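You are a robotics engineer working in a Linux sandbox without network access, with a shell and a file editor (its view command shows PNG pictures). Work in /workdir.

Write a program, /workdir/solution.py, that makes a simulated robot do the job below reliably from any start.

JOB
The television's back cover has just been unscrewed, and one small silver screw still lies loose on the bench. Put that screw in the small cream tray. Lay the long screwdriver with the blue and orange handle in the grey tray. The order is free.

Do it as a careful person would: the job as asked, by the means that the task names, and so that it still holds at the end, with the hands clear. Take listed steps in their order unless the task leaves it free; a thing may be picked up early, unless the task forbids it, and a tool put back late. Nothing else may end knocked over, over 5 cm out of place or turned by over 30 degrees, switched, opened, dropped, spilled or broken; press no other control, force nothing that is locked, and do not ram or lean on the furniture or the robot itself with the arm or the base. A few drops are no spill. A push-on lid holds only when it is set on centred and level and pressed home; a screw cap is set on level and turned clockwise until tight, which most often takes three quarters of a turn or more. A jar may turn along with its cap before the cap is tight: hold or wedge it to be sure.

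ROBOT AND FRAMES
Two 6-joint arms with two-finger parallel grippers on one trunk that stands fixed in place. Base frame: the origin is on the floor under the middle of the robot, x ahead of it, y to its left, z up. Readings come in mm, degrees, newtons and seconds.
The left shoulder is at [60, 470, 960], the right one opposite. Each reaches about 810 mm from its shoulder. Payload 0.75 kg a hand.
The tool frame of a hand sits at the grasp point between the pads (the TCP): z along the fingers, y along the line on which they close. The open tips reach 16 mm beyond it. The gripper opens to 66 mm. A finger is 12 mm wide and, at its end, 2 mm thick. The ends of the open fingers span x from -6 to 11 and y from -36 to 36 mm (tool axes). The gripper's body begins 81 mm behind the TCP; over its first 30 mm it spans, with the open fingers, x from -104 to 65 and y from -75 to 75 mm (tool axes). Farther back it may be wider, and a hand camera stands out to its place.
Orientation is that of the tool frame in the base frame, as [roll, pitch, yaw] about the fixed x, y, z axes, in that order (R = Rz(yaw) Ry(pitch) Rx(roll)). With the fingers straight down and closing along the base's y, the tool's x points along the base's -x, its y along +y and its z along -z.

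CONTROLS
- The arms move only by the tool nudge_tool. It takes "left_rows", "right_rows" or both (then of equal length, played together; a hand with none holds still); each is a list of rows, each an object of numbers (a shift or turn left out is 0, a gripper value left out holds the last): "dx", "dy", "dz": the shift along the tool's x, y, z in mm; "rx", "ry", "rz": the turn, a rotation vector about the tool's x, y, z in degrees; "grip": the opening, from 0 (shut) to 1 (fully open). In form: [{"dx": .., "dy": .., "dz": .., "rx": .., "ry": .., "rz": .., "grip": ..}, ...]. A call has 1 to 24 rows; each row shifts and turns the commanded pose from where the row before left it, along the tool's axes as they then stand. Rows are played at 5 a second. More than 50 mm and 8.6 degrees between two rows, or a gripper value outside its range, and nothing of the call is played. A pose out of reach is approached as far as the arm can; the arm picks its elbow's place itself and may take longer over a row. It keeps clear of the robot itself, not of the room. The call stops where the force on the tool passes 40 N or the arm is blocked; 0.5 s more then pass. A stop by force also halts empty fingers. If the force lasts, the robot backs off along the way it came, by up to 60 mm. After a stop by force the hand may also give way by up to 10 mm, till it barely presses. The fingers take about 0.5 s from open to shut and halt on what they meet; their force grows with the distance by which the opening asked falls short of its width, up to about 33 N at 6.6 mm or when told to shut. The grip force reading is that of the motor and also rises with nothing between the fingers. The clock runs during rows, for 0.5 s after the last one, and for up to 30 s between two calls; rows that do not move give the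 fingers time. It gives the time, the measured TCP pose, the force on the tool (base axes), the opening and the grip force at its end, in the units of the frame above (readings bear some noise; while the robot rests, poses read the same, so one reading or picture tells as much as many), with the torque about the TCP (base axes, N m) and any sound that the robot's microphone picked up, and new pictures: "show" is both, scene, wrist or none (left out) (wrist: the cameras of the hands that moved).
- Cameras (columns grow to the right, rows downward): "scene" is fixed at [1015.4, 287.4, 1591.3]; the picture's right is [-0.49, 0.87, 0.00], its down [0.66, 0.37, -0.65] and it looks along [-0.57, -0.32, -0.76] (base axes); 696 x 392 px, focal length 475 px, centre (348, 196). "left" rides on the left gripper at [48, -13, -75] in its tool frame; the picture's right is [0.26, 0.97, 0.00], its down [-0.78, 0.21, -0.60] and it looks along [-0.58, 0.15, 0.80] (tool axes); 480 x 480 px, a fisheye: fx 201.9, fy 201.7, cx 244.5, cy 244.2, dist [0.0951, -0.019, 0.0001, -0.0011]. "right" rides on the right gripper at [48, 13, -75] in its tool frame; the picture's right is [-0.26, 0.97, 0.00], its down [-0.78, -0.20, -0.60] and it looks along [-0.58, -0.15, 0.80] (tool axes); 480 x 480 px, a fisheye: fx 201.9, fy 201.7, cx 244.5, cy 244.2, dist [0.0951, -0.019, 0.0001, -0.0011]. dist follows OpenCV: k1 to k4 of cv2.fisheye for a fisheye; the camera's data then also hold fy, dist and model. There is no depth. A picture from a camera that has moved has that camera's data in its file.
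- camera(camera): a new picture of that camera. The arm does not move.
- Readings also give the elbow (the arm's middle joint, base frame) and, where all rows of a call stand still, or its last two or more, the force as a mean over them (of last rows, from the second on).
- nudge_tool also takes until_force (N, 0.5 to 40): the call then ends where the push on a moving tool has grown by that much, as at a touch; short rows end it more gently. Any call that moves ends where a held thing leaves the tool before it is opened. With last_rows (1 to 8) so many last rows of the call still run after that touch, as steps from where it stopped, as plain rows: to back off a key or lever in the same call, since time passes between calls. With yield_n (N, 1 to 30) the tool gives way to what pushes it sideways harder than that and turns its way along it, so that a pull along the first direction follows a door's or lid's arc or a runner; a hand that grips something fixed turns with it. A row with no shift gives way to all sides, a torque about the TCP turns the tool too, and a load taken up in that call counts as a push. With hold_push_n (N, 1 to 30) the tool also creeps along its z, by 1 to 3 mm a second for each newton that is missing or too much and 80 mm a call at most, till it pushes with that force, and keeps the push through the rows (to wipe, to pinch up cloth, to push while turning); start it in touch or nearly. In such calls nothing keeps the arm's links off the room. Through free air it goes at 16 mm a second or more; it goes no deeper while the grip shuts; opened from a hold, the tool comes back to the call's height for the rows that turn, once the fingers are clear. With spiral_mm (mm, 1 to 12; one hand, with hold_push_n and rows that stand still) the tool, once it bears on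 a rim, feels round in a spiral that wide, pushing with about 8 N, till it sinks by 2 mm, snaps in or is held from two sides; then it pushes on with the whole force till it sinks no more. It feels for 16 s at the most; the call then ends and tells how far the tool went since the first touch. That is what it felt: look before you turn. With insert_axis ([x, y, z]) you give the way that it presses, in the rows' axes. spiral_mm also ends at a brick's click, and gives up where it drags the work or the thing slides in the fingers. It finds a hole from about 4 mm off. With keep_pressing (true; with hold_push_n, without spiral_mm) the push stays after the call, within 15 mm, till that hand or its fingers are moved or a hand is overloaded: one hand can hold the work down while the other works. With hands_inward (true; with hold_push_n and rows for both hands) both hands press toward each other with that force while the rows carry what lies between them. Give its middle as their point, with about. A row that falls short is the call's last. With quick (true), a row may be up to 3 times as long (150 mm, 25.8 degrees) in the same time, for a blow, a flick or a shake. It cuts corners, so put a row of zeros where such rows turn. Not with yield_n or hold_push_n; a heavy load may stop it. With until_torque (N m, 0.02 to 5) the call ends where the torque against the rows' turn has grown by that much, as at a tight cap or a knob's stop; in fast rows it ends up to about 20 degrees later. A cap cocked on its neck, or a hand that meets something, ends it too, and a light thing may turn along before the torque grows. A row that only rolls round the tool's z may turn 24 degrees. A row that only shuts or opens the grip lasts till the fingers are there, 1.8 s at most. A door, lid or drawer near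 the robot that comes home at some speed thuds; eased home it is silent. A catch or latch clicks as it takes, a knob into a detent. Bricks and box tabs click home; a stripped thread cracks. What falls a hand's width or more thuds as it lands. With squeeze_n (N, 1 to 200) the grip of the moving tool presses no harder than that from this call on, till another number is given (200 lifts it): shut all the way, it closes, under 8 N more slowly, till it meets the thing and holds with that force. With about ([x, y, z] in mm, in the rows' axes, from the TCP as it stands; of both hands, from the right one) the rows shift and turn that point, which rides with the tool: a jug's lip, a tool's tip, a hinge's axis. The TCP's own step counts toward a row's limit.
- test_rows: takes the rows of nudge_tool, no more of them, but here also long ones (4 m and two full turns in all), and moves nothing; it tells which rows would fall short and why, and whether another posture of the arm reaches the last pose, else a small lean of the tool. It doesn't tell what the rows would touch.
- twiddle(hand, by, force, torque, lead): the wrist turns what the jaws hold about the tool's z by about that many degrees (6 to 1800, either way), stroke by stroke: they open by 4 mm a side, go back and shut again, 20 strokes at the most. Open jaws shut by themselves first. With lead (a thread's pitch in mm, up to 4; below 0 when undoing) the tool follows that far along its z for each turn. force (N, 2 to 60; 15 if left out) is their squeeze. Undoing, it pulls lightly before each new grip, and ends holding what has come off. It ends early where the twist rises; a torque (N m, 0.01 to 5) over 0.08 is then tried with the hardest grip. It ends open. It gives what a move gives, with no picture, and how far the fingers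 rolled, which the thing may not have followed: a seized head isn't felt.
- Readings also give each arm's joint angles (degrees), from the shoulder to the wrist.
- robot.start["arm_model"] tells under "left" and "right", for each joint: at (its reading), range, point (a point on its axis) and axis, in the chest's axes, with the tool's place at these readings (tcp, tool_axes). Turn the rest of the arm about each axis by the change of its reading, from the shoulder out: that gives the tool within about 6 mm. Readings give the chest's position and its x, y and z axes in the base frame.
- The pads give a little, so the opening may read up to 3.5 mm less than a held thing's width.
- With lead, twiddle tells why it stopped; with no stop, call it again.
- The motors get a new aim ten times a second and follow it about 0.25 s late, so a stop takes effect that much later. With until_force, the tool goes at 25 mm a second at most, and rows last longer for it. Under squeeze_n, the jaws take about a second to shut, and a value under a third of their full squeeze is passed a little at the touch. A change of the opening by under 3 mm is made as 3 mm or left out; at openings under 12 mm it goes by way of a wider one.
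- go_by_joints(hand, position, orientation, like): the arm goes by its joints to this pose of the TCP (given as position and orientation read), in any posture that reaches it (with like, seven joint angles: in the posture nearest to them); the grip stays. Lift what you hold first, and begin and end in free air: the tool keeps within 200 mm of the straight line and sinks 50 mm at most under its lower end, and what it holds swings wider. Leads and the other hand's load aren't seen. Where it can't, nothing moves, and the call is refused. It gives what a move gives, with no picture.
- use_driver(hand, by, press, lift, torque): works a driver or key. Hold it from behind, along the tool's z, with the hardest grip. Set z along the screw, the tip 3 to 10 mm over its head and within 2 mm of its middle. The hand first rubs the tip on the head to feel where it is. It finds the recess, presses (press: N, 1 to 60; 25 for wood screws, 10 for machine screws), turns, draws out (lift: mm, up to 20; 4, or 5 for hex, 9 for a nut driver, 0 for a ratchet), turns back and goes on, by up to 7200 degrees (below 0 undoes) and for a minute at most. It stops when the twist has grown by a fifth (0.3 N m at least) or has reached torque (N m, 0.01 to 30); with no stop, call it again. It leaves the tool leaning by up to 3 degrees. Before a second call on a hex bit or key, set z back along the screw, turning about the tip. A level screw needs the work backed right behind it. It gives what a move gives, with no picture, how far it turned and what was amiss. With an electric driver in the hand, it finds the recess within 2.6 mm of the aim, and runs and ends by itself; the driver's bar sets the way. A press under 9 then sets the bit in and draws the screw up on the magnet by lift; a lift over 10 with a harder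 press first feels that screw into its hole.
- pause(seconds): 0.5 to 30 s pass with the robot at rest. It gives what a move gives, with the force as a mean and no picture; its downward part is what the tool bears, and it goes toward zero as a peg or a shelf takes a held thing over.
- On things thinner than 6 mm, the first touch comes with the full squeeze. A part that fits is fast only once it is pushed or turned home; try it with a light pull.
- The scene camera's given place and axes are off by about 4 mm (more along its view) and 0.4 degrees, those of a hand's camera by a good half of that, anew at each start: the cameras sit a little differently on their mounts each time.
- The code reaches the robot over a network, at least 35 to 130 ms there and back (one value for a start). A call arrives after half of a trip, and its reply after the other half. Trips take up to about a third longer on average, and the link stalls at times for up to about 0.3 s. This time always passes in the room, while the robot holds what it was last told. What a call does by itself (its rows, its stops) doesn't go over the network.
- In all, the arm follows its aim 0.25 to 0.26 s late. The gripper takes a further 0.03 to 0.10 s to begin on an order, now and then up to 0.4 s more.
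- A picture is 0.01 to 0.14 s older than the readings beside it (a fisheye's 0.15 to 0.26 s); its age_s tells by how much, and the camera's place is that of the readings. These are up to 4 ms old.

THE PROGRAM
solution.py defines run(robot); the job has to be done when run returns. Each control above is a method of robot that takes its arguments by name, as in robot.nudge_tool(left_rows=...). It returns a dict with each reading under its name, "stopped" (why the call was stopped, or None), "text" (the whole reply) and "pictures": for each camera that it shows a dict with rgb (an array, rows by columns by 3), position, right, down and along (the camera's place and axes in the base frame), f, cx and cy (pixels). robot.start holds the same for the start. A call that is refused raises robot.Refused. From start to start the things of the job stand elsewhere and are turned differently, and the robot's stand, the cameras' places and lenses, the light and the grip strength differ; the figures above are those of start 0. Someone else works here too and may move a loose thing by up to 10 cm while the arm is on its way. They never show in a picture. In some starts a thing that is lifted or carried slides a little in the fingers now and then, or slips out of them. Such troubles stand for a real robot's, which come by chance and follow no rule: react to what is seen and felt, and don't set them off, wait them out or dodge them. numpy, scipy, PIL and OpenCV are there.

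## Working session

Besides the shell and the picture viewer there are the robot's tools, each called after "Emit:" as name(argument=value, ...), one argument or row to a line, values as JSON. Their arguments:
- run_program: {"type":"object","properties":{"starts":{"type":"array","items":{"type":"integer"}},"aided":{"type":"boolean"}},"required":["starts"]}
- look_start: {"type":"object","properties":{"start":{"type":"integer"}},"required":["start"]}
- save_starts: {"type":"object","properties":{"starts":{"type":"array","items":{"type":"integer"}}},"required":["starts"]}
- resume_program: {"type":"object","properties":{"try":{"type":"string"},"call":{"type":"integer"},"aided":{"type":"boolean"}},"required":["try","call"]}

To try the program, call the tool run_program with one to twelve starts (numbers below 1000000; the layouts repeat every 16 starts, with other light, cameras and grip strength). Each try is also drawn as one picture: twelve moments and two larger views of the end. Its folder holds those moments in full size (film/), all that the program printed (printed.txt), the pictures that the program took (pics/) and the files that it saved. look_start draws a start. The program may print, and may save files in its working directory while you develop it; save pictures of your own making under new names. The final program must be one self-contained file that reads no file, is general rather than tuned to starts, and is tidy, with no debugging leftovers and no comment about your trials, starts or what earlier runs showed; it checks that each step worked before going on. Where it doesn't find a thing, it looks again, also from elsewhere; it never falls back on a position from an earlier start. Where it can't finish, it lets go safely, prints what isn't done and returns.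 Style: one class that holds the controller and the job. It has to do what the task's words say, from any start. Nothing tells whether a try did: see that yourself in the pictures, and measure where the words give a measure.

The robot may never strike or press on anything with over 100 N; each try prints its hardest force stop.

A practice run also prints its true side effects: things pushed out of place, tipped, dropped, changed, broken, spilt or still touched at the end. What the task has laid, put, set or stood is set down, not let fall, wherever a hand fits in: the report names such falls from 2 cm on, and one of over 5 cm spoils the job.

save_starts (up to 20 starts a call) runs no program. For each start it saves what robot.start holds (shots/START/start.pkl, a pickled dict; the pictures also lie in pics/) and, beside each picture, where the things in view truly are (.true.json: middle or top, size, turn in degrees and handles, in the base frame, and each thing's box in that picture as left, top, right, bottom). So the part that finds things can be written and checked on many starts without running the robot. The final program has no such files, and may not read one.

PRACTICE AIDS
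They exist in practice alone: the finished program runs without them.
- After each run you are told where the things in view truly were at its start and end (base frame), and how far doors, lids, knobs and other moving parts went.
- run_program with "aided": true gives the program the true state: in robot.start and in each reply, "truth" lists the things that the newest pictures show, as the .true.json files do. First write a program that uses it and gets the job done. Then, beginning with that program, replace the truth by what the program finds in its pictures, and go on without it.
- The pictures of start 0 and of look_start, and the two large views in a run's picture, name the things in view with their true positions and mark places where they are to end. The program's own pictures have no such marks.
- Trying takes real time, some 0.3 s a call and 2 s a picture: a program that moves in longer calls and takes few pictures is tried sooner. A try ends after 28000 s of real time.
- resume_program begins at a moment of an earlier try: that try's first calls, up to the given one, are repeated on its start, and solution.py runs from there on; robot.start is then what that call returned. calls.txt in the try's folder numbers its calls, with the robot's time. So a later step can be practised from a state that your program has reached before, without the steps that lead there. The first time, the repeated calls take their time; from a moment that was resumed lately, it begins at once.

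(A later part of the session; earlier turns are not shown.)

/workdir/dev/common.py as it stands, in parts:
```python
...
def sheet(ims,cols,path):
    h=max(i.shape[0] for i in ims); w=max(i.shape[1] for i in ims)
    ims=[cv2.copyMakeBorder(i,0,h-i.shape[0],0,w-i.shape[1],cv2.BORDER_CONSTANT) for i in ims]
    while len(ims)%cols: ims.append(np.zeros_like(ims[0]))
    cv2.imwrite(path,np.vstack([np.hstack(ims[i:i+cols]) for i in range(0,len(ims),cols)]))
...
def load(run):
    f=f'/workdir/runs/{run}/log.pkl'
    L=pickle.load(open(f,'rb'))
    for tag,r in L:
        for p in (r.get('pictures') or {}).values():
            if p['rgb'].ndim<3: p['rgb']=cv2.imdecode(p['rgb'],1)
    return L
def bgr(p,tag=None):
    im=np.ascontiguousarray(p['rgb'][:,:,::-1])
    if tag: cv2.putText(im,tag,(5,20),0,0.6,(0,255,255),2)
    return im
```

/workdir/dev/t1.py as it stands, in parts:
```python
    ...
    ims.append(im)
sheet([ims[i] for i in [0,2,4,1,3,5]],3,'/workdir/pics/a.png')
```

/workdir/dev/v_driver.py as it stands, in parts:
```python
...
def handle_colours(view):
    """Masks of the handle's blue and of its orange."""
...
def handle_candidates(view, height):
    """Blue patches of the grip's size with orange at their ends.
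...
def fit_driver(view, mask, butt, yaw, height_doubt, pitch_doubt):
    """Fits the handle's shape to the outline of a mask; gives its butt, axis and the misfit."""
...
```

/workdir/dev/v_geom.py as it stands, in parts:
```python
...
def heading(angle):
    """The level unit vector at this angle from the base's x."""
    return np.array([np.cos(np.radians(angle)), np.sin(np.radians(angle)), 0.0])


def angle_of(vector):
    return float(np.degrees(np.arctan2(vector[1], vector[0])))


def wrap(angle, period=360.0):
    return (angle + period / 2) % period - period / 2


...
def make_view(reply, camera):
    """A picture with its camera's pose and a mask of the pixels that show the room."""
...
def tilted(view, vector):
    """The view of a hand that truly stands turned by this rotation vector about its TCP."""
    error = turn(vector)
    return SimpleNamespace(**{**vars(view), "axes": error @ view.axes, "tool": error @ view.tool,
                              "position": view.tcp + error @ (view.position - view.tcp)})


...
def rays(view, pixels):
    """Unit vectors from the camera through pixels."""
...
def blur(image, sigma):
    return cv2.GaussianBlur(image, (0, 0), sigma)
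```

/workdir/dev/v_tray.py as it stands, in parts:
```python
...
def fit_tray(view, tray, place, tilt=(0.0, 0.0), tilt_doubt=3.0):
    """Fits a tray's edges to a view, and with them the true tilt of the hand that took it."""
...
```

```bash
cd /workdir; cat dev/v_tray.py; cat dev/v_driver.py
```

```text
from v_geom import *
#CUT


# ------------------------------------------------------------------- trays

def edge_field(image, clear, sigma):
    """Edge strength from 0 to 1 as a vector at twice the angle of the edge's normal."""
    smooth = blur(image[..., :2] * np.float32([1.0, 1.5]), sigma)
    along_rows, along_columns = np.gradient(smooth, axis=(0, 1))
    field = np.dstack([(along_columns ** 2 - along_rows ** 2).sum(axis=2),
                       2 * (along_columns * along_rows).sum(axis=2)])
    size = np.linalg.norm(field, axis=2) + 1e-12
    slope = np.sqrt(size) * sigma
    inside = cv2.erode(clear, np.ones((3, 3), np.uint8), iterations=int(sigma + 1))
    return field * (inside * slope / (slope + 0.04) / size)[..., None]


def outline(half, spacing):
    """Points round a rectangle, the directions of their sides, and the sides' numbers."""
    corners = np.array([[1, 1], [-1, 1], [-1, -1], [1, -1], [1, 1]]) * half
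    parts = []
    for side, (start, end) in enumerate(zip(corners, corners[1:])):
        count = int(np.linalg.norm(end - start) / spacing)
        for share in (np.arange(count) + 0.5) / count:
            parts.append((start + share * (end - start), unit(end - start), side))
    return [np.array(column) for column in zip(*parts)]


def tray_candidates(view, tray, low, high, count=3):
    """The likeliest (x, y, yaw) of a tray within these bounds, from edges at its rim's height."""
    step = tray.half[0] / 45 + 1
    margin = np.linalg.norm(tray.half)
    grid = level_grid(np.subtract(low, margin), np.add(high, margin), step, BENCH + tray.height)
    pixels = project(view, grid)
    field = blur(edge_field(sample(tones(view), pixels), sample(view.clear, pixels), 1.0), 1.5)
    points, directions, sides = outline(tray.half - WALL / 2, step)
    reach = int(margin / step) + 1
    best, best_yaw = np.zeros(grid.shape[:2]), np.zeros(grid.shape[:2])
    for yaw in range(0, 180, 4):
        cells = np.rint(points @ turn(UP * yaw)[:2, :2].T / step).astype(int) + reach
        across = field @ np.float32(heading(2 * yaw)[:2])
        score = 1.0
        for side in range(4):
            kernel = np.zeros((2 * reach + 1,) * 2, np.float32)
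            kernel[cells[sides == side, 1], cells[sides == side, 0]] = 1 if side % 2 else -1
            support = cv2.filter2D(across, -1, kernel / np.abs(kernel).sum(),
                                   borderType=cv2.BORDER_CONSTANT)
            score = score * (np.maximum(support, 0) + 0.05)
        best_yaw[score > best] = yaw
        best = np.maximum(best, score)
    best[np.any((grid[..., :2] < low) | (grid[..., :2] > high), axis=2)] = 0
    found = []
    while len(found) < count and best.max() > 0:
        peak = np.unravel_index(best.argmax(), best.shape)
        found.append(np.array([*grid[peak][:2], best_yaw[peak]]))
        best[np.linalg.norm(grid - grid[peak], axis=2) < tray.half[1] / 2] = 0
    return found


def tray_edges(view, tray, place):
    """Points on the edges of a tray that the camera can see, in the tray's own axes.

    Gives the points, their edges' directions and the number of each one's side."""
    eye = (view.position - [place[0], place[1], BENCH]) @ turn(UP * place[2])
    inner = tray.half - WALL
    edges = []
    for half, height in ((tray.half, tray.height), (inner, tray.height),
                         (inner, TRAY_FLOOR), (tray.half, 0.0)):
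        points, directions, sides = outline(half, tray.half[0] / 7)
        at_rim = points + (eye[:2] - points) * (tray.height - height) / (eye[2] - height)
        seen = np.ones(len(points), bool)
        if height == TRAY_FLOOR:
            seen = np.all(np.abs(at_rim) < inner - 2, axis=1)
        elif height == 0:
            outward = directions[:, ::-1] * [1, -1]
            seen = ((at_rim - points) * outward).sum(axis=1) > 3
        edges.append(np.c_[points, np.full(len(points), height),
                           directions, np.zeros(len(points)), sides][seen])
    edges = np.vstack(edges)
    return edges[:, :3], edges[:, 3:6], edges[:, 6].astype(int)


def tray_pixels(view, guess, points):
    """Pixels of a tray's own points.

    A guess is the tray's x, y, yaw and rise over the bench, and the hand's tilt about x and y."""
    if view.tcp is not None:
        view = tilted(view, [*guess[4:], 0.0])
    return project(view, points @ turn(UP * guess[2]).T + [*guess[:2], BENCH + guess[3]])


def edge_profiles(view, image, starts, ends, offsets):
    """Edge strength from 0 to 1 at offsets across short stretches, and where it is in view."""
    normals = unit(ends - starts)[:, ::-1] * [1, -1]
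    pixels = np.linspace(starts, ends, 9)[:, :, None] + normals[:, None] * offsets[:, None]
    pixels = pixels.reshape(-1, len(offsets), 2)
    shape = (9, len(starts), len(offsets), -1)
    seen = sample(view.clear, pixels).reshape(shape).min(axis=(0, 3)) > 0
    profiles = sample(image, pixels).reshape(shape).mean(axis=0) * [1.0, 1.5, 0.0]
    slope = np.linalg.norm(ndimage.gaussian_filter1d(profiles, 1.4, axis=1, order=1), axis=2)
    peak = ndimage.maximum_filter1d(slope, 9, axis=1) + 1e-9
    return np.where(seen, (slope / peak) ** 3 * peak / (peak + 0.015), 0.1), seen, normals


def fit_tray(view, tray, place, tilt=(0.0, 0.0), tilt_doubt=3.0):
    """Fits a tray's edges to a view, and with them the true tilt of the hand that took it."""
    random = np.random.default_rng(0)
    image = tones(view)
    expected = np.array([*place, 0.0, *tilt])
    doubt = np.array([25.0, 25.0, 8.0, 2.0, tilt_doubt, tilt_doubt])
    offsets = np.arange(-40, 40.1, 0.5)
    guess = expected
    for scales in ((9, 6, 4, 2.5, 1.5, 1), (4, 2.5, 1.5, 1, 0.6, 0.3)):
        points, directions, sides = tray_edges(view, tray, guess)
        starts, ends = (tray_pixels(view, guess, points + directions * tray.half[0] * share)
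                        for share in (-0.06, 0.06))
        strength, seen, normals = edge_profiles(view, image, starts, ends, offsets)
        pixels = tray_pixels(view, guess, points)
        shifts = np.array([((tray_pixels(view, guess + step, points) - pixels) * normals).sum(1)
                           for step in np.eye(6) * 0.1]) / 0.1
        used = seen[:, len(offsets) // 2]
        stiffness = shifts[:, used] @ shifts[:, used].T / max(used.sum(), 1)
        elite = np.zeros((1, 6))
        for scale in scales:
            spread = np.linalg.inv(stiffness * (3 / scale ** 2) + np.diag(doubt ** -2))
            steps = random.multivariate_normal(np.zeros(6), spread, 6000)
            steps += elite[random.integers(len(elite), size=len(steps))]
            cells = np.rint((steps @ shifts - offsets[0]) * 2).astype(int).clip(0, len(offsets) - 1)
            support = ndimage.gaussian_filter1d(strength, scale * 0.5)[np.arange(len(points)), cells]
            cost = 0.006 * np.square((guess + steps - expected) / doubt).sum(1) - support.mean(1)
            order = np.argsort(cost)[:int(10 + 20 * scale)]
            elite = steps[order]
        guess = guess + elite.mean(axis=0)
    support, seen = support[order[0]], seen[np.arange(len(points)), cells[order[0]]]
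    by_side = [support[seen & (sides == side)].sum() / max((seen & (sides == side)).sum(), 4)
               for side in range(4)]
    return SimpleNamespace(place=guess[:3], rise=guess[3], tilt=guess[4:], sides=np.sort(by_side),
                           seen=seen.mean(), pixels=tray_pixels(view, guess, points))


def tray_contrast(view, tray, place):
    """Tones of a tray's floor less those of the bench round it, and how uneven the floor is."""
    image = tones(view)
    floor = level_grid(-0.6 * tray.half, 0.6 * tray.half, tray.half[1] / 12, tray.height / 2)
    ring = outline(tray.half + 12 + tray.height / 2, 3.0)[0]
    ring = np.c_[ring, np.zeros(len(ring))]
    colours = []
    for points in (floor.reshape(-1, 3), ring):
        pixels = project(view, points @ turn(UP * place[2]).T + [*place[:2], BENCH])[None]
        colours.append(sample(image, pixels)[sample(view.clear, pixels) > 0])
    inside, outside = colours
    if min(len(inside), len(outside)) < 20:
        return np.zeros(3), 1.0
    outside = outside[outside[:, 0] >= np.median(outside[:, 0])]
    middle = np.median(inside, axis=0)
    return middle - np.median(outside, axis=0), float(np.median(np.abs(inside - middle).sum(1)))
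from v_tray import *
#CUT


# ------------------------------------------------------------- screwdriver

def handle_colours(view):
    """Masks of the handle's blue and of its orange."""
    image = blur(tones(view), 0.6)
    blueness, greenness = np.moveaxis(image - np.median(image[view.clear > 0], axis=0), 2, 0)[1:]
    blue = (blueness > 0.3) & (greenness < -0.09)
    orange = (blueness < -0.3) & (greenness < -0.07) & (view.rgb[..., 0] > 55)
    return blue, orange


def handle_candidates(view, height):
    """Blue patches of the grip's size with orange at their ends.

    Gives for each the butt and yaw that it would have at this height, and the mask of the whole."""
    blue, orange = handle_colours(view)
    patches, count = ndimage.label(blue)
    ends, _ = ndimage.label(orange)
    found = []
    for label in np.flatnonzero(np.bincount(patches.ravel())[1:] >= 25) + 1:
        grip = patches == label
        near = np.unique(ends[cv2.dilate(grip.astype(np.uint8), np.ones((9, 9), np.uint8)) > 0])
        parts = [ends == end for end in near if end]
        if not parts:
            continue
        spots = [on_level(view, np.argwhere(part)[:, ::-1], height) for part in [grip] + parts]
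        middle = spots[0].mean(axis=0)
        offsets = [part.mean(axis=0) - middle for part in spots[1:]]
        lengths = [np.ptp(part @ unit(offset)) * (25 < np.linalg.norm(offset) < 90)
                   for part, offset in zip(spots[1:], offsets)]
        axis = unit(offsets[int(np.argmax(lengths))])
        if max(lengths) > 15 and 35 < np.ptp(spots[0] @ axis) < 130:
            whole = np.any([grip] + [part for part, offset in zip(parts, offsets)
                                     if abs(offset @ np.cross(UP, axis)) < 25], axis=0)
            found.append((middle - 44 * axis, angle_of(axis), whole))
    return found


def fit_driver(view, mask, butt, yaw, height_doubt, pitch_doubt):
    """Fits the handle's shape to the outline of a mask; gives its butt, axis and the misfit."""
    solid = cv2.morphologyEx(mask.astype(np.uint8), cv2.MORPH_CLOSE, np.ones((5, 5), np.uint8))
    contours, _ = cv2.findContours(solid, cv2.RETR_EXTERNAL, cv2.CHAIN_APPROX_NONE)
    pixels = np.vstack(contours)[:, 0]
    pixels = pixels[::1 + len(pixels) // 200]
    seen = view.clear[pixels[:, 1], pixels[:, 0]] > 0
    directions = rays(view, pixels)

    def axis_of(guess):
        return heading(guess[3]) * np.cos(np.radians(guess[4])) + UP * np.sin(np.radians(guess[4]))

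    def gaps(guess):
        balls = guess[:3] + HANDLE_STATIONS[:, None] * axis_of(guess) - view.position
        depth = directions @ balls.T
        gap = np.sqrt(np.maximum((balls ** 2).sum(axis=1) - depth ** 2, 1e-6)) - HANDLE_RADII
        gap = (gap * view.focal[0] / np.abs(depth)).min(axis=1) + 0.3
        return np.where(seen, gap, np.maximum(gap, 0))

    def misfit(guess):
        gap = gaps(guess)
        return np.r_[gap / (1 + gap ** 2) ** 0.25 * np.sqrt(20 / len(gap)),
                     (guess[2] - butt[2]) / height_doubt, guess[4] / pitch_doubt]

    guess = least_squares(misfit, [*butt, yaw, 0.0], diff_step=1e-5, x_scale=[1, 1, 1, 1, 2]).x
    axis = axis_of(guess)
    area = np.pi * HANDLE_RADIUS ** 2 * view.focal[0] ** 2 / np.square(
        guess[:3] + 55 * axis - view.position).sum()
    return SimpleNamespace(butt=guess[:3], axis=axis, mask=solid, seen=seen.mean(),
                           misfit=float(np.abs(gaps(guess)).mean()), fill=solid.sum() / area)
```

```bash
cd /workdir; cat solution.py; cat dev/t9.py
```

```text
import numpy as np, pickle, cv2
from scipy.spatial.transform import Rotation as Rot
DOWN=np.diag([-1.,1,-1])
def rz(a): return Rot.from_euler('z',a,degrees=True).as_matrix()
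def wrap(a,p=360): return (a+p/2)%p-p/2
class X:
    def __init__(s,robot):
        s.r=robot; s.log=[]; s.T={}; s.out=open('trace.txt','w')
        s.note('start',robot.start)
        s.cmd={h:s.pose(h) for h in ('left','right')}
    def note(s,tag,r):
        s.last=r; q=dict(r); q['pictures']={c:dict(p,rgb=cv2.imencode('.png',p['rgb'])[1]) for c,p in (r.get('pictures') or {}).items()}
        s.log.append((tag,q))
        for t in r.get('truth',[]):
            k=t['name']+('_top' if 'top' in t else '')
            if k in s.T and 'centre' in t and k!=getattr(s,'held',None) and np.linalg.norm(np.subtract(t['centre'],s.T[k]['centre']))>5: print(tag,'moved',k,s.T[k]['centre'],s.T[k].get('yaw'),t['centre'],t.get('yaw'),t.get('tilt'),file=s.out)
            s.T[k]=t
    def pose(s,h,r=None):
        r=r or s.last
        return np.array(r[h+'_position'],float),Rot.from_euler('xyz',r[h+'_orientation'],degrees=True).as_matrix()
    def rows(s,h,p,R,step=30,n=None):
        p0,R0=s.cmd[h]; rv=Rot.from_matrix(R0.T@R).as_rotvec(degrees=True)
        n=n or max(1,int(np.ceil(np.linalg.norm(p-p0)/step)),int(np.ceil(np.linalg.norm(rv)/8)))
        out=[]
        for i in range(n):
            Ri=R0@Rot.from_rotvec(rv*i/n,degrees=True).as_matrix(); d=Ri.T@(p-p0)/n
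            out.append(dict(zip(['dx','dy','dz','rx','ry','rz'],map(float,[*d,*(rv/n)]))))
        return out
    def go(s,h,p=None,R=None,grip=None,step=30,still=1,tag='',n=None,**k):
        p=s.cmd[h][0] if p is None else np.array(p,float); R=s.cmd[h][1] if R is None else R
        rows=s.rows(h,p,R,step,n)+[{'dx':0.} for _ in range(still)]
        if grip is not None: rows[0]['grip']=grip
        while len(rows)>24:
            s.r.nudge_tool(**{h+'_rows':rows[:20]}); rows=rows[20:]
        r=s.r.nudge_tool(**{h+'_rows':rows},**k); s.note(tag,r); s.cmd[h]=(p,R)
        q,Q=s.pose(h)
        print(tag,'t',r['t'],'at',q.round(1),'err',(q-p).round(1),'rot',Rot.from_matrix(Q@R.T).as_rotvec(degrees=True).round(1),'F',r[h+'_force'],'w',r[h+'_gripper_width'],r[h+'_gripper_force'],r['stopped'],file=s.out)
        if r['stopped']: print(tag,r['stopped'][:70]); s.cmd[h]=(q,Q)
        return r
    def to(s,h,p,tag='',**k):
        return s.go(h,s.cmd[h][0]+np.array(p,float)-s.pose(h)[0],tag=tag,**k)
    def touch(s,h,zmin,lagmax=2.0,tag='touch'):
        lag0=s.pose(h)[0][2]-s.cmd[h][0][2]; f0=s.last[h+'_force'][2]
        while s.pose(h)[0][2]>zmin:
            s.go(h,s.cmd[h][0]-[0,0,2],tag=tag,still=0)
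            lag=s.pose(h)[0][2]-s.cmd[h][0][2]
            if lag-lag0>lagmax or s.last[h+'_force'][2]-f0>7 or s.last['stopped']: return True
            lag0=min(lag,lag0+0.3)
    def save(s): pickle.dump(s.log,open('log.pkl','wb')); s.out.close()
def screw(x):
    h='left'; tr=lambda:np.array(x.T['screw tray']['centre'])
    t=tr()
    x.go(h,[t[0]+50,t[1]+20,900],DOWN,show='wrist',tag='Lsurvey1')
    x.go(h,[t[0]+170,t[1]+60,880],DOWN,show='wrist',tag='Lsurvey2')
    sc=lambda:np.array(x.T['cover screw']['centre'])
    ps=lambda:wrap(x.T['cover screw']['yaw']+90,180)
    for att in range(4):
        x.held=None
        c=sc(); x.go(h,[c[0],c[1],820],rz(ps())@DOWN,grip=0.4,show='wrist',tag='screw820')
        c=sc(); x.to(h,[c[0],c[1],785],R=rz(ps())@DOWN,show='wrist',tag='screw785')
        c=sc(); x.to(h,[c[0],c[1],762],show='wrist',tag='screw762')
        c=sc(); x.to(h,[c[0],c[1],742],tag='screw745',step=8)
        x.touch(h,725)
        x.held='cover screw'
        x.go(h,grip=0,tag='shut',still=2)
        p=x.pose(h)[0]
        r=x.go(h,[p[0],p[1],780],step=12,show='wrist',tag='screwup')
        if r['left_gripper_width']<1: continue
        t=tr(); r=x.go(h,[t[0]+20,t[1],790],DOWN,step=20,show='wrist',tag='creamover')
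        if r['left_gripper_width']<1: continue
        t=tr(); x.to(h,[t[0],t[1],744],step=8); x.touch(h,730)
        x.go(h,x.cmd[h][0]+[0,0,3],tag='ease')
        x.go(h,grip=0.3,still=2,tag='open')
        x.go(h,[t[0]+15,t[1],830],step=15,show='wrist',tag='creamafter')
        break
    x.go(h,[t[0]+50,t[1],950],grip=1,tag='park')
def driver(x,off):
    h='right'; N='cross-head screwdriver'
    def g():
        t=x.T[N]; a=np.radians(t['yaw']); return np.array(t['centre'])-off*np.array([np.cos(a),np.sin(a),0]),t['yaw']
    def pl():
        t=x.T['scrap tray_top']; psi=wrap(t['yaw']+29-90,180)+90; a=np.radians(psi); return np.array(t['top'])-(off-2)*np.array([np.cos(a),np.sin(a),0])+[-6,0,0],psi
    c,psi=g(); x.held=None
    x.go(h,[c[0]-50,c[1]-20,940],DOWN,show='wrist',tag='Rsurvey1')
    t,tp=pl()
    x.go(h,[t[0],t[1]+30,900],rz(tp)@DOWN,show='wrist',tag='tray900')
    for att in range(4):
        x.held=None
        c,psi=g()
        x.go(h,[c[0]-20,c[1],880],rz(psi)@DOWN,show='wrist',tag='drv880')
        c,psi=g()
        a=np.radians(psi); R=Rot.from_rotvec(-8*np.array([np.cos(a),np.sin(a),0]),degrees=True).as_matrix()@rz(psi)@DOWN
        x.go(h,[c[0],c[1],810],R,grip=0.75,tag='drv810')
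        c,psi=g(); x.to(h,[c[0],c[1],775],show='wrist',tag='drv775',step=15)
        c,psi=g(); x.to(h,[c[0],c[1],750],tag='drv750',step=8)
        x.to(h,[c[0],c[1],741],tag='drv741',step=5)
        x.held=N
        x.go(h,grip=0,still=2,tag='shut')
        p=x.pose(h)[0]
        r=x.go(h,[p[0]-5,p[1],820],step=12,show='wrist',tag='drvup')
        if r['right_gripper_width']<5: x.go(h,grip=1); continue
        t,tp=pl(); r=x.go(h,[t[0],t[1],825],rz(tp-psi)@R,step=20,show='wrist',tag='greyover')
        if r['right_gripper_width']<5: x.go(h,grip=1); continue
        t,tp=pl(); x.to(h,[t[0],t[1],800],step=10,tag='greylow')
        x.to(h,[t[0],t[1],750],step=8,tag='greylower'); print('off',off,'tilt',x.T[N]['tilt'],'dz',round(x.T[N]['centre'][2]-x.pose(h)[0][2],1),'w',x.last['right_gripper_width'],x.last['right_gripper_force']); x.touch(h,730)
        x.go(h,grip=0.55,still=2,tag='open')
        x.go(h,[t[0]-5,t[1],880],step=15,show='wrist',tag='greyafter')
        break
def run(robot):
    x=X(robot)
    try: screw(x); driver(x,[68,76,84,92][int(robot.start['left_position'][0]*10)%4])
    finally: x.save()
from common import load,sheet,bgr,start
from v_driver import *
np.set_printoptions(precision=1,suppress=True,linewidth=200)
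def tt(r,n):
    for t in r['truth']:
        if t['name']==n: return t
res={}
for s in range(1,13):
    L=dict(load(f'005_start{s}')); T=tt(L['greyafter'],'scrap tray'); T=np.array([*(T.get('centre') or T['top'])[:2],T['yaw']])
    f=fit_tray(make_view(L['greyafter'],'right'),GREY_TRAY,T)
    for tag,cam in [('start','scene'),('start','right'),('Rsurvey1','right'),('drv880','right'),('drv775','right'),('drvup','right'),('greyover','right'),('greyafter','right')]:
        r=L[tag]; v=make_view(r,cam); D=tt(r,'cross-head screwdriver')
        if cam=='right': v=tilted(v,[*f.tilt,wrap(T[2]-f.place[2],180)])
        h=BENCH+14 if tag not in('drvup','greyover') else v.tcp[2]-6
        C=handle_candidates(v,h); row=res.setdefault(tag+cam,[])
        if len(C)!=1: print(s,tag,cam,len(C),[c[0] for c in C])
        for b,y,m in C:
            d=fit_driver(v,m,b,y,30,20); mid=d.butt+130.5*d.axis; e=mid-D['centre']
            if np.linalg.norm(e)>80: print('   false',s,tag,d.misfit,d.fill,d.butt); continue
            row.append([e@heading(D['yaw']),e@heading(D['yaw']+90),e[2],wrap(angle_of(d.axis)-D['yaw']),np.degrees(np.arcsin(d.axis[2])),D['tilt'],d.misfit,d.fill,d.seen])
for k,r in res.items():
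    r=np.array(r); print(k.ljust(15),len(r),'mean',r.mean(0),'sd',r.std(0),'maxmis %.1f'%r[:,6].max())
print(np.array(res['greyoverright']))
```

```bash
cd /workdir/dev; cat > t10.py <<'E'
from common import load,sheet,bgr,start
from v_driver import *
np.set_printoptions(precision=1,suppress=True,linewidth=200)
def tt(r,n):
    for t in r['truth']:
        if t['name']==n: return t
ims=[]
for s in range(1,13):
    L=dict(load(f'005_start{s}'))
    for tag,cam in [('drv880','right'),('drv775','right'),('drvup','right'),('greyover','right'),('greyafter','right')]:
        r=L[tag]; v=make_view(r,cam)
        h=BENCH+14 if tag not in('drvup','greyover') else v.tcp[2]-6
        for b,y,m in handle_candidates(v,h):
            d=fit_driver(v,m,b,y,30,20)
            im=bgr(r['pictures'][cam]); cs,_=cv2.findContours(d.mask,cv2.RETR_EXTERNAL,cv2.CHAIN_APPROX_NONE); cv2.drawContours(im,cs,-1,(0,255,0),1)
            cv2.putText(im,f'{s} {tag} {d.misfit:.1f}',(90,100),0,0.6,(0,255,255),2)
            ims.append((d.misfit,im[80:480,80:400]))
ims.sort(key=lambda a:-a[0])
sheet([i for _,i in ims[:8]]+[i for _,i in ims[25:29]],4,'/workdir/pics/a.png')
print(np.array([m for m,_ in ims]))
E
python t10.py
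```

```text
[5.1 4.9 4.8 4.3 3.7 3.4 2.5 2.5 2.4 2.4 2.4 2.1 2.  1.9 1.8 1.8 1.7 1.4 1.4 1.4 1.3 1.2 1.2 1.1 1.  1.  0.9 0.9 0.9 0.9 0.9 0.9 0.9 0.8 0.8 0.8 0.8 0.8 0.8 0.7 0.7 0.7 0.7 0.6 0.6 0.6 0.6 0.6 0.5
 0.5 0.5 0.5 0.5 0.5 0.5 0.5 0.5 0.5 0.5 0.5]
```

View /workdir/pics/a.png

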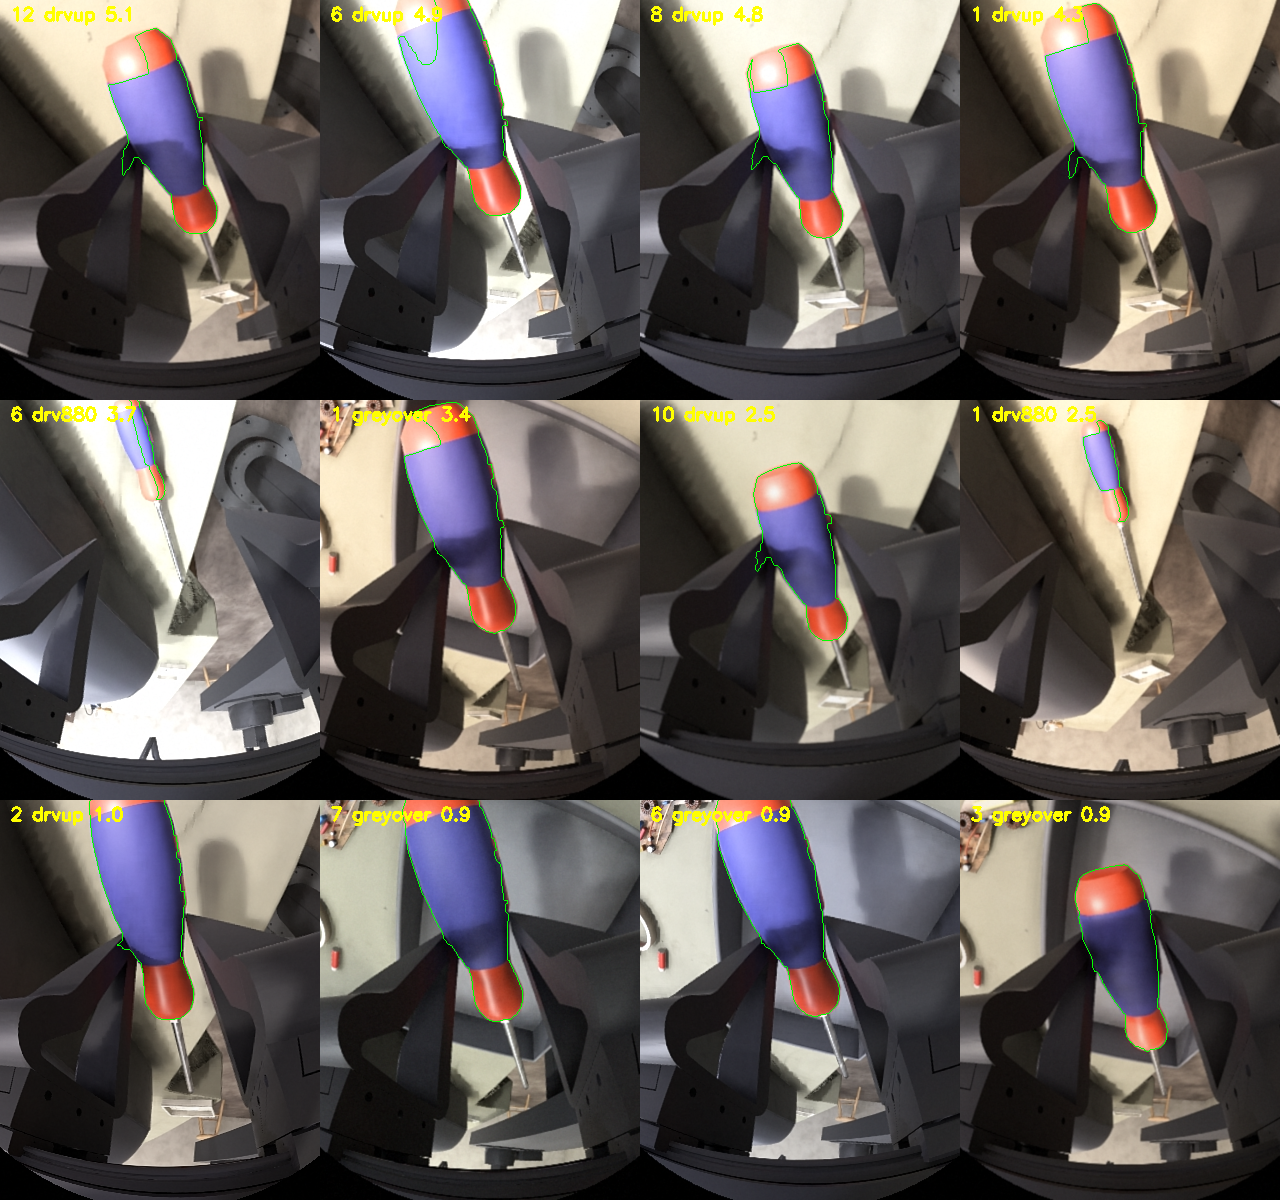

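```bash
cd /workdir/dev; cat > t11.py <<'E'
from common import load,sheet,bgr,start
from v_driver import *
ims=[]
for s,tag in [(12,'drvup'),(6,'drvup'),(6,'drv880'),(1,'drv880')]:
    L=dict(load(f'005_start{s}')); r=L[tag]; v=make_view(r,'right')
    lg=blur(np.log(v.rgb.astype(np.float32)+12),0.6); R,G,B=lg.transpose(2,0,1)
    a=R-G; b=B-G
    ma,mb=np.median(a[v.clear>0]),np.median(b[v.clear>0]); print(ma,mb)
    for x in (a-ma,b-mb):
        q=(np.floor(x*10).clip(-2,7)+2)*28
        ims.append(cv2.applyColorMap(q.astype(np.uint8),cv2.COLORMAP_TURBO)[30:400,100:400])
sheet(ims,4,'/workdir/pics/a.png')
E
python t11.py
```

```text
0.068772316 -0.12678051
0.00618124 -0.014674664
0.0038876534 -0.013401508
0.09375882 -0.14485598
```

View /workdir/pics/a.png

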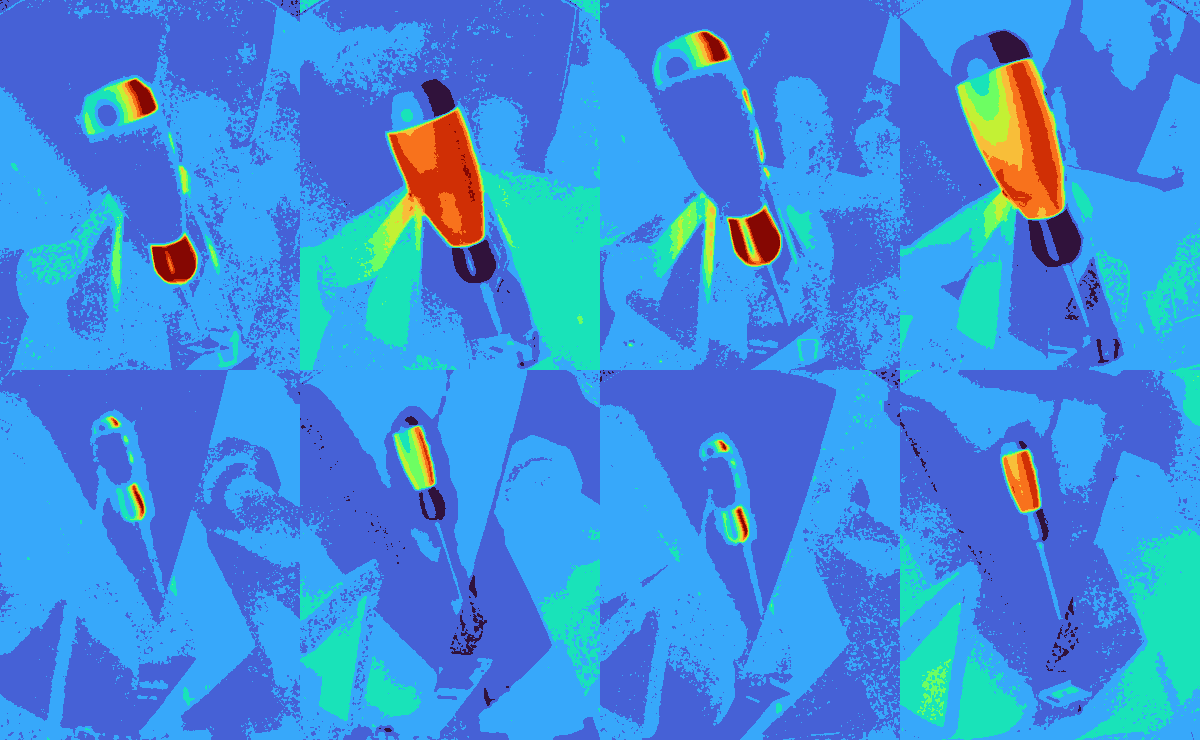

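```bash
cd /workdir/dev; python - <<'E'
import re
s=open('v_driver.py').read()
a=s.index('def handle_colours'); b=s.index('def handle_candidates')
s=s[:a]+'''def handle_colours(view):
    """Masks of the handle's blue and of its orange."""
    image = blur(view.rgb.astype(np.float32), 0.6)
    cast = np.median(image[view.clear > 0] / (image[view.clear > 0][:, 1:2] + 1), axis=0)
    red, green, blue = np.moveaxis(image / cast, 2, 0)
    limit = 14 + 0.04 * green
    return (blue - np.maximum(green, red) > limit + 6), (red - green > limit) & (red > blue)


'''+s[b:]
open('v_driver.py','w').write(s)
E
python t10.py; python t9.py
```

```text
[3.6 3.  2.3 1.7 1.5 1.5 1.5 1.4 1.3 1.3 1.3 1.3 1.3 1.3 1.2 1.2 1.2 1.1 1.1 1.1 1.  1.  1.  1.  1.  1.  0.9 0.8 0.8 0.8 0.8 0.8 0.8 0.8 0.8 0.8 0.8 0.7 0.7 0.6 0.6 0.6 0.6 0.6 0.6 0.6 0.6 0.6 0.6
 0.6 0.6 0.6 0.6 0.6 0.6 0.6 0.5 0.5 0.5 0.5]
   false 2 start 0.5944071439300158 2.5702233922216253 [486.2 -29.  794. ]
   false 3 start 0.5845246604399535 1.9608710468486148 [ 478.9 -194.2  715.7]
4 start scene 2 [array([1179.9, -109.1,  734. ]), array([ 469.4, -157.1,  734. ])]
   false 4 start 2.760044615488254 7.901077984325199 [1143.4  -14.5  776. ]
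9 start right 2 [array([ 170.3, -262.7,  734. ]), array([ 487.1, -211. ,  734. ])]
   false 9 start 2.9160522947359406 3.3054060713051863 [ 238.4 -227.4  873.5]
   false 10 start 0.9074682027684492 3.641298182598557 [ 433.1 -179.2  698.7]
11 start scene 0 []
startscene      8 mean [-15.   19.8 -14.    3.1  -2.5   1.    1.    3.9   1. ] sd [15.3 28.  25.9  5.6  5.9  0.   0.6  1.1  0. ] maxmis 1.9
startright      12 mean [ 1.2 14.9 34.7  4.4  6.4  1.   0.7  4.1  1. ] sd [10.   8.8 14.4  1.5  5.1  0.   0.3  0.2  0. ] maxmis 1.5
Rsurvey1right   12 mean [-6.8 12.9 36.2  5.2 12.1  1.   0.6  4.6  1. ] sd [6.7 6.8 6.  0.9 3.1 0.  0.1 0.1 0. ] maxmis 0.9
drv880right     12 mean [-5.2 -1.   3.1 -0.4 -5.5  1.   0.7  4.9  1. ] sd [5.2 4.4 4.2 1.  2.9 0.  0.2 0.1 0. ] maxmis 1.2
drv775right     12 mean [-4.3 -0.3  0.  -0.4 -4.5  1.   0.8  4.4  1. ] sd [5.4 1.8 2.7 0.5 1.8 0.  0.1 0.2 0. ] maxmis 1.0
drvupright      12 mean [-6.   0.7 10.1  0.1  1.6  2.7  1.6  3.9  0.7] sd [ 9.3  2.4 19.3  1.5 12.2  0.6  0.8  0.5  0.1] maxmis 3.6
greyoverright   12 mean [-2.4 -0.2  2.3 -0.1 -1.6  2.2  1.3  4.1  0.8] sd [2.  2.5 2.3 1.  2.  1.9 0.4 0.2 0.1] maxmis 2.3
greyafterright  12 mean [-3.2  0.9  2.9 -0.1 -6.8  1.   0.6  4.9  1. ] sd [1.5 1.8 2.  0.4 1.5 0.  0.  0.2 0. ] maxmis 0.7
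[[-1.5 -2.8  3.7 -0.6 -2.7  1.   1.3  4.2  0.9]
 [-4.9 -4.2  7.3 -2.5 -0.5  3.   2.3  4.4  0.7]
 [-3.9  1.3  4.7  1.   2.5  1.   1.3  4.   0.8]
 [-0.6  2.4 -0.1 -0.2 -2.3  1.   0.8  4.1  0.7]
 [-3.4 -0.3  0.5 -0.5 -3.1  1.   1.3  4.2  0.8]
 [ 0.5 -3.  -0.6 -0.3 -4.3  7.   1.2  4.4  0.8]
 [-4.1  0.9  3.  -0.5 -3.9  1.   1.   4.3  0.8]
 [-4.6 -1.1  0.8 -0.2 -2.6  1.   1.5  4.   0.9]
 [-1.6  0.   3.2  0.7  0.1  2.   1.7  3.9  0.8]
 [-1.6 -0.4  2.1  0.1  0.3  1.   1.4  3.9  0.8]
 [-4.5 -0.5 -0.3 -0.4 -2.6  2.   1.2  4.3  0.8]
 [ 1.2  5.6  2.7  1.9  0.1  5.   1.   4.   0.7]]
```

View /workdir/pics/a.png

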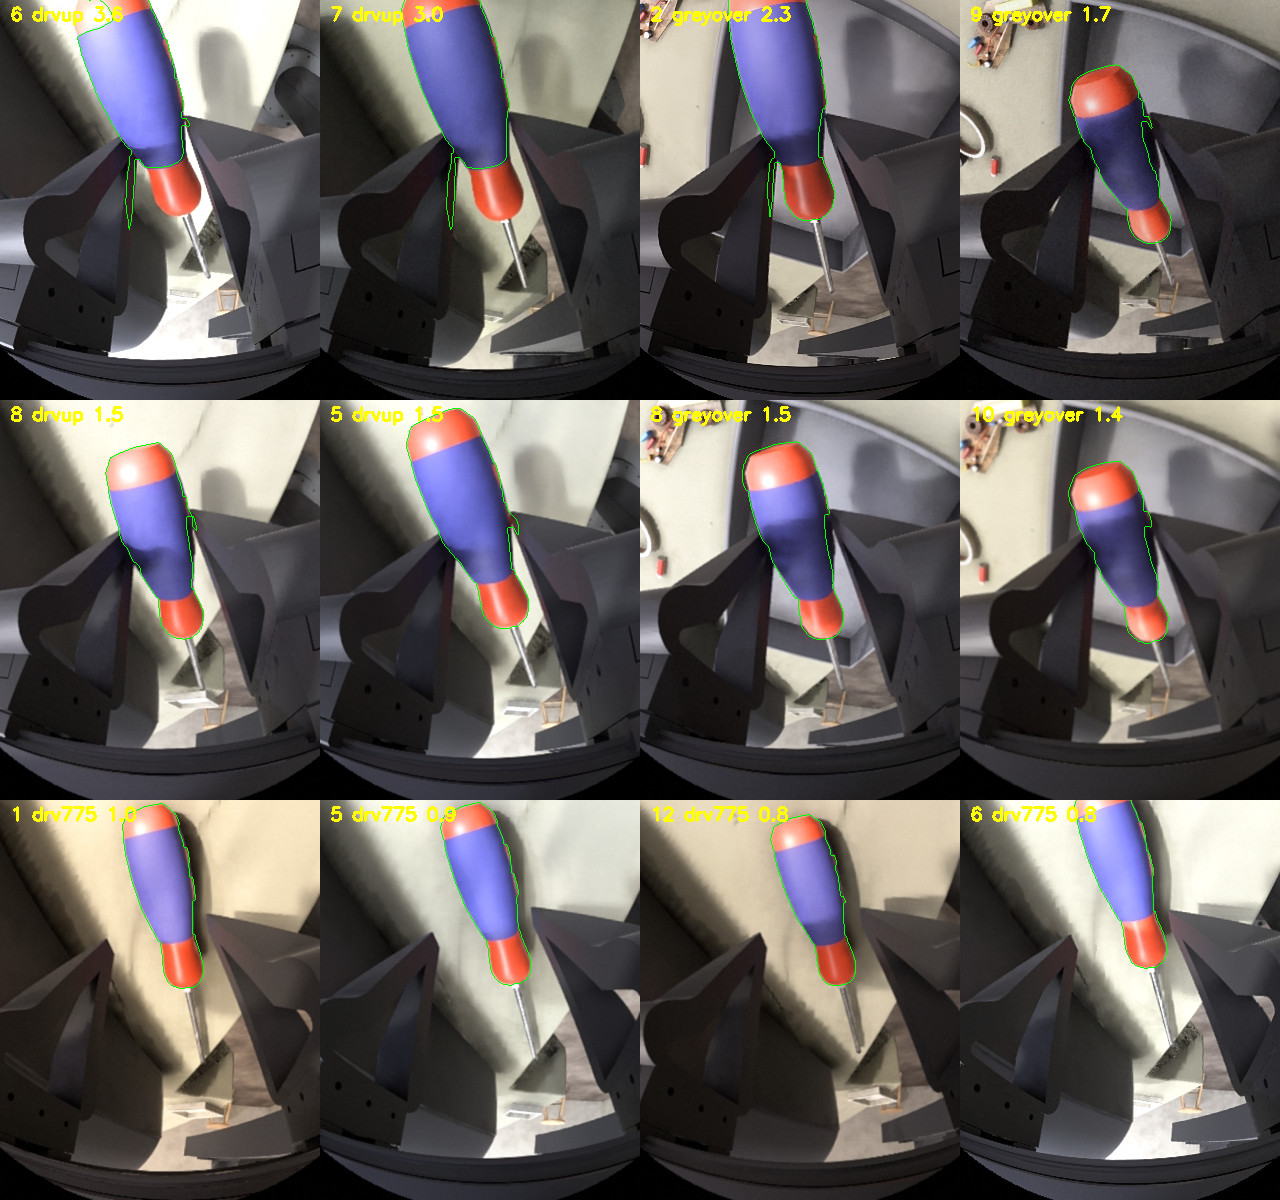

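```bash
cd /workdir/dev; sed -i 's/limit = 14 + 0.04 \* green/limit = 14 + 0.04 * green + 12 * (view.clear == 0) * (red < 110)/' v_driver.py; python t10.py | head -2; cat > t12.py <<'E'
from common import load
from v_driver import *
import pickle
np.set_printoptions(precision=1,suppress=True,linewidth=200)
def tt(r,n):
    for t in r['truth']:
        if t['name']==n: return t
F=[]
for s in range(1,13):
    L=dict(load(f'005_start{s}')); T=tt(L['greyafter'],'scrap tray'); T=np.array([*(T.get('centre') or T['top'])[:2],T['yaw']])
    f=fit_tray(make_view(L['greyafter'],'right'),GREY_TRAY,T)
    for tag in ['drv775','greyafter','greyover']:
        r=L[tag]; v=make_view(r,'right'); D=tt(r,'cross-head screwdriver')
        if D['tilt']>2: continue
        v=tilted(v,[*f.tilt,wrap(T[2]-f.place[2],180)])
        b,y,m=handle_candidates(v,D['centre'][2])[0]
        solid = cv2.morphologyEx(m.astype(np.uint8), cv2.MORPH_CLOSE, np.ones((5, 5), np.uint8))
        px=np.vstack(cv2.findContours(solid, cv2.RETR_EXTERNAL, cv2.CHAIN_APPROX_NONE)[0])[:,0]; px=px[::1+len(px)//100]
        F.append((v,rays(v,px),np.array(D['centre'])-130.5*heading(D['yaw'])+[0,0,130.5*np.sin(np.radians(1))],D['yaw'],tag,v.clear[px[:,1],px[:,0]]>0))
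print(D)
K=np.array([0,.13,.25,.4,.55,.7,.85,1])
def res(q,show=False):
    st=np.linspace(q[8],q[9],90); ra=np.interp(np.linspace(0,1,90),K,q[:8]); out=[]
    for i,(v,d,b,y,tag,seen) in enumerate(F):
        e=q[10+4*i:14+4*i]
        balls=b+e[:3]+st[:,None]*(heading(y+e[3])-UP*np.sin(np.radians(1)))-v.position
        depth=d@balls.T
        gap=np.sqrt(np.maximum((balls**2).sum(1)-depth**2,1e-6))-ra
        gap=(gap*v.focal[0]/np.abs(depth)).min(1)+0.3
        gap=np.where(seen,gap,np.maximum(gap,0))
        if show: print(tag,e,np.abs(gap).mean().round(2))
        out+= [gap/(1+gap**2)**.25*0.5,e/[3,3,1.5,1]]
    return np.concatenate(out)
q0=np.r_[13.6,14.4,14.7,14.1,12.8,11.3,12.8,13.2,13,102,np.zeros(4*len(F))]
r=least_squares(res,q0,max_nfev=15); print(r.x[:10],r.x[8]+K*(r.x[9]-r.x[8])); res(r.x,True)
E
python t12.py
```

```text
[1.7 1.6 1.5 1.4 1.4 1.3 1.3 1.3 1.3 1.3 1.2 1.2 1.2 1.2 1.2 1.2 1.2 1.1 1.1 1.1 1.1 1.1 1.  1.  1.  0.9 0.9 0.8 0.8 0.8 0.8 0.8 0.8 0.8 0.8 0.8 0.8 0.7 0.7 0.6 0.6 0.6 0.6 0.6 0.6 0.6 0.6 0.6 0.6
 0.6 0.6 0.6 0.6 0.6 0.6 0.6 0.5 0.5 0.5 0.5]
{'name': 'cross-head screwdriver', 'centre': [458.0, -316.0, 810.0], 'size': [261.0, 29.0, 29.0], 'yaw': 117.0, 'tilt': 5, 'foot_top_z': [794.0, 827.0]}
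[14.3 15.2 15.8 15.6 13.1 10.9 12.5 14.6  9.8 99. ] [ 9.8 21.4 32.1 45.5 58.9 72.2 85.6 99. ]
drv775 [ 4.1 -3.1  1.3  0.4] 0.88
greyafter [3.4 3.1 1.5 0.9] 0.71
greyover [ 2.1  2.9  2.1 -0.2] 1.11
drv775 [ 2.4 -6.5 -0.6  0.7] 0.57
greyafter [ 1.5 -1.   0.9  0.4] 0.51
drv775 [-0.1  2.4  1.3  0.5] 0.6
greyafter [-0.2  0.3  0.3  0.6] 0.58
greyover [ 0.2  0.4 -0.5  0.3] 1.92
drv775 [ 0.   0.7 -2.3  0. ] 0.69
greyafter [-1.  -0.3  0.2  0.7] 0.55
greyover [-2.6  1.9 -1.7 -0. ] 1.65
drv775 [ 2.3 -3.3 -0.2  0.2] 0.66
greyafter [2.3 0.9 0.5 0.8] 0.51
greyover [ 1.2  0.1 -0.4  0.1] 1.09
drv775 [ 5.8 -5.1 -1.   0.2] 0.81
greyafter [2.7 3.6 0.7 0.8] 0.51
drv775 [ 1.7 -4.8  0.7  0.5] 0.58
greyafter [ 1.3 -0.8  1.1  0. ] 0.47
greyover [ 1.  -1.7  2.6  0.3] 0.87
drv775 [ 3.6 -4.7 -1.8  0.1] 0.77
greyafter [1.9 0.8 0.5 0.6] 0.62
greyover [ 2.1  0.6 -0.7  0.1] 1.48
drv775 [ 1.9  4.5 -0.1  0.3] 0.6
greyafter [-0.7  1.9 -0.2  0.4] 0.57
greyover [ 0.4  3.4 -0.4  0.4] 1.78
drv775 [ 0.4  3.2 -1.3 -0.1] 0.66
greyafter [-1.1  2.4 -0.1  0.3] 0.6
greyover [-0.6  2.7 -1.3 -0.1] 1.56
drv775 [ 1.3 -0.8 -0.6  0.2] 0.58
greyafter [2.6 0.2 0.5 0.5] 0.58
greyover [ 1.8 -0.9 -1.8  0.1] 0.91
drv775 [-6.  12.5  0.7  0.2] 0.84
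greyafter [-3.1  1.4 -0.3  1. ] 0.58
```

```bash
cd /workdir/dev; cat > t9.py <<'E'
from common import load,sheet,bgr,start
import v_driver
from v_driver import *
np.set_printoptions(precision=1,suppress=True,linewidth=200)
def tt(r,n):
    for t in r['truth']:
        if t['name']==n: return t
F=[]
for s in range(1,13):
    L=dict(load(f'005_start{s}')); T=tt(L['greyafter'],'scrap tray'); T=np.array([*(T.get('centre') or T['top'])[:2],T['yaw']])
    f=fit_tray(make_view(L['greyafter'],'right'),GREY_TRAY,T)
    for tag in ['Rsurvey1','drv880','drv775','drvup','greyover','greyafter']:
        r=L[tag]; v=make_view(r,'right'); D=tt(r,'cross-head screwdriver')
        v=tilted(v,[*f.tilt,wrap(T[2]-f.place[2],180)])
        held=tag in('drvup','greyover')
        h=v.tcp[2]-6 if held else BENCH+14.5+3*(tag=='greyafter')
        F.append((tag,v,D,held,handle_candidates(v,h)[0],np.r_[f.place[:2]-T[:2],0] if 'grey' in tag else 0))
for st,ra in [([13, 25, 35, 50, 62, 76, 90, 100, 102],[13.6, 14.4, 14.7, 14.1, 12.8, 11.3, 12.8, 13.4, 13.2]),([11, 22, 33, 46, 59, 73, 86, 100],[13.8,14.6,15.1,14.9,12.9,11.0,12.6,13.9]),([9.8,21.4,32.1,45.5,58.9,72.2,85.6,99.],[14.3,15.2,15.8,15.6,13.1,10.9,12.5,14.6])]:
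  v_driver.HANDLE_STATIONS=np.linspace(st[0],st[-1],90); v_driver.HANDLE_RADII=np.interp(v_driver.HANDLE_STATIONS,st,ra)
  res={}
  for tag,v,D,held,(b,y,m),off in F:
            d=fit_driver(v,m,b,y,*((2,3) if held else (1,1))); mid=d.butt+130.5*d.axis; e=mid-D['centre']-off
            res.setdefault(tag,[]).append([e@heading(D['yaw']),e@heading(D['yaw']+90),e[2],wrap(angle_of(d.axis)-D['yaw']),np.degrees(np.arcsin(d.axis[2])),D['tilt'],d.misfit,d.fill,d.seen])
  for k,r in res.items():
    r=np.array(r); print(k.ljust(10),'mean',r.mean(0),'sd',r.std(0),'maxmis %.1f'%r[:,6].max())
  print()
E
python t9.py
```

```text
Rsurvey1   mean [-4.9  1.4  2.6  1.1  0.3  1.   1.   5.2  1. ] sd [8.  8.4 0.2 0.9 0.1 0.  0.1 0.1 0. ] maxmis 1.2
drv880     mean [-4.8 -0.8  3.3  0.6  0.6  1.   0.9  5.2  1. ] sd [5.6 4.2 0.8 0.7 0.3 0.  0.2 0.1 0. ] maxmis 1.3
drv775     mean [-4.9  0.5  3.4  0.7  0.5  1.   1.1  4.6  1. ] sd [5.9 1.6 1.6 0.3 0.5 0.  0.2 0.2 0. ] maxmis 1.5
drvup      mean [-3.9  0.3  3.8  0.4 -0.6  2.7  1.3  4.2  0.8] sd [4.8 1.9 2.6 0.5 1.1 0.6 0.2 0.2 0.1] maxmis 1.9
greyover   mean [-2.1  0.5  3.7  0.7  0.6  2.2  1.5  4.2  0.8] sd [1.1 2.7 1.8 0.7 1.2 1.9 0.1 0.2 0. ] maxmis 1.8
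greyafter  mean [-1.9  1.3  3.9  1.3  0.8  1.   0.9  5.3  1. ] sd [0.6 2.5 0.6 0.4 0.2 0.  0.1 0.2 0. ] maxmis 1.1

Rsurvey1   mean [-3.2  1.4  2.5  1.1  0.3  1.   0.8  5.2  1. ] sd [8.1 8.4 0.2 0.9 0.1 0.  0.1 0.1 0. ] maxmis 1.0
drv880     mean [-2.9 -0.9  2.7  0.6  0.4  1.   0.7  5.3  1. ] sd [5.7 4.2 0.8 0.7 0.3 0.  0.2 0.1 0. ] maxmis 1.2
drv775     mean [-2.7  0.2  2.2  0.6  0.   1.   0.9  4.7  1. ] sd [6.  1.6 1.7 0.3 0.6 0.  0.1 0.2 0. ] maxmis 1.3
drvup      mean [-1.7 -0.1  2.4  0.3 -1.   2.7  1.1  4.3  0.8] sd [4.9 1.9 2.6 0.5 1.1 0.6 0.2 0.2 0.1] maxmis 1.6
greyover   mean [0.1 0.1 2.5 0.6 0.3 2.2 1.4 4.3 0.8] sd [1.1 2.7 1.8 0.6 1.1 1.9 0.2 0.2 0. ] maxmis 1.7
greyafter  mean [0.  1.1 3.1 1.2 0.5 1.  0.7 5.3 1. ] sd [0.6 2.6 0.8 0.4 0.3 0.  0.1 0.1 0. ] maxmis 0.9

Rsurvey1   mean [-2.4  1.2  2.1  1.1  0.2  1.   0.6  5.2  1. ] sd [8.1 8.4 0.3 0.9 0.1 0.  0.1 0.1 0. ] maxmis 0.9
drv880     mean [-1.8 -1.2  1.4  0.4 -0.   1.   0.6  5.3  1. ] sd [5.7 4.2 0.7 0.7 0.2 0.  0.2 0.1 0. ] maxmis 1.2
drv775     mean [-1.1 -0.3  0.1  0.4 -0.5  1.   0.7  4.8  1. ] sd [6.  1.7 1.7 0.3 0.6 0.  0.1 0.2 0. ] maxmis 1.0
drvup      mean [ 0.  -0.4  0.7  0.3 -1.   2.7  1.   4.6  0.8] sd [5.1 2.  2.6 0.5 1.  0.6 0.2 0.2 0.1] maxmis 1.2
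greyover   mean [ 1.7 -0.3  1.   0.6  0.3  2.2  1.3  4.6  0.8] sd [1.2 2.7 1.9 0.6 1.  1.9 0.3 0.2 0. ] maxmis 1.6
greyafter  mean [1.3 0.7 1.7 1.  0.  1.  0.6 5.4 1. ] sd [0.6 2.6 0.8 0.4 0.3 0.  0.1 0.1 0. ] maxmis 0.7
```

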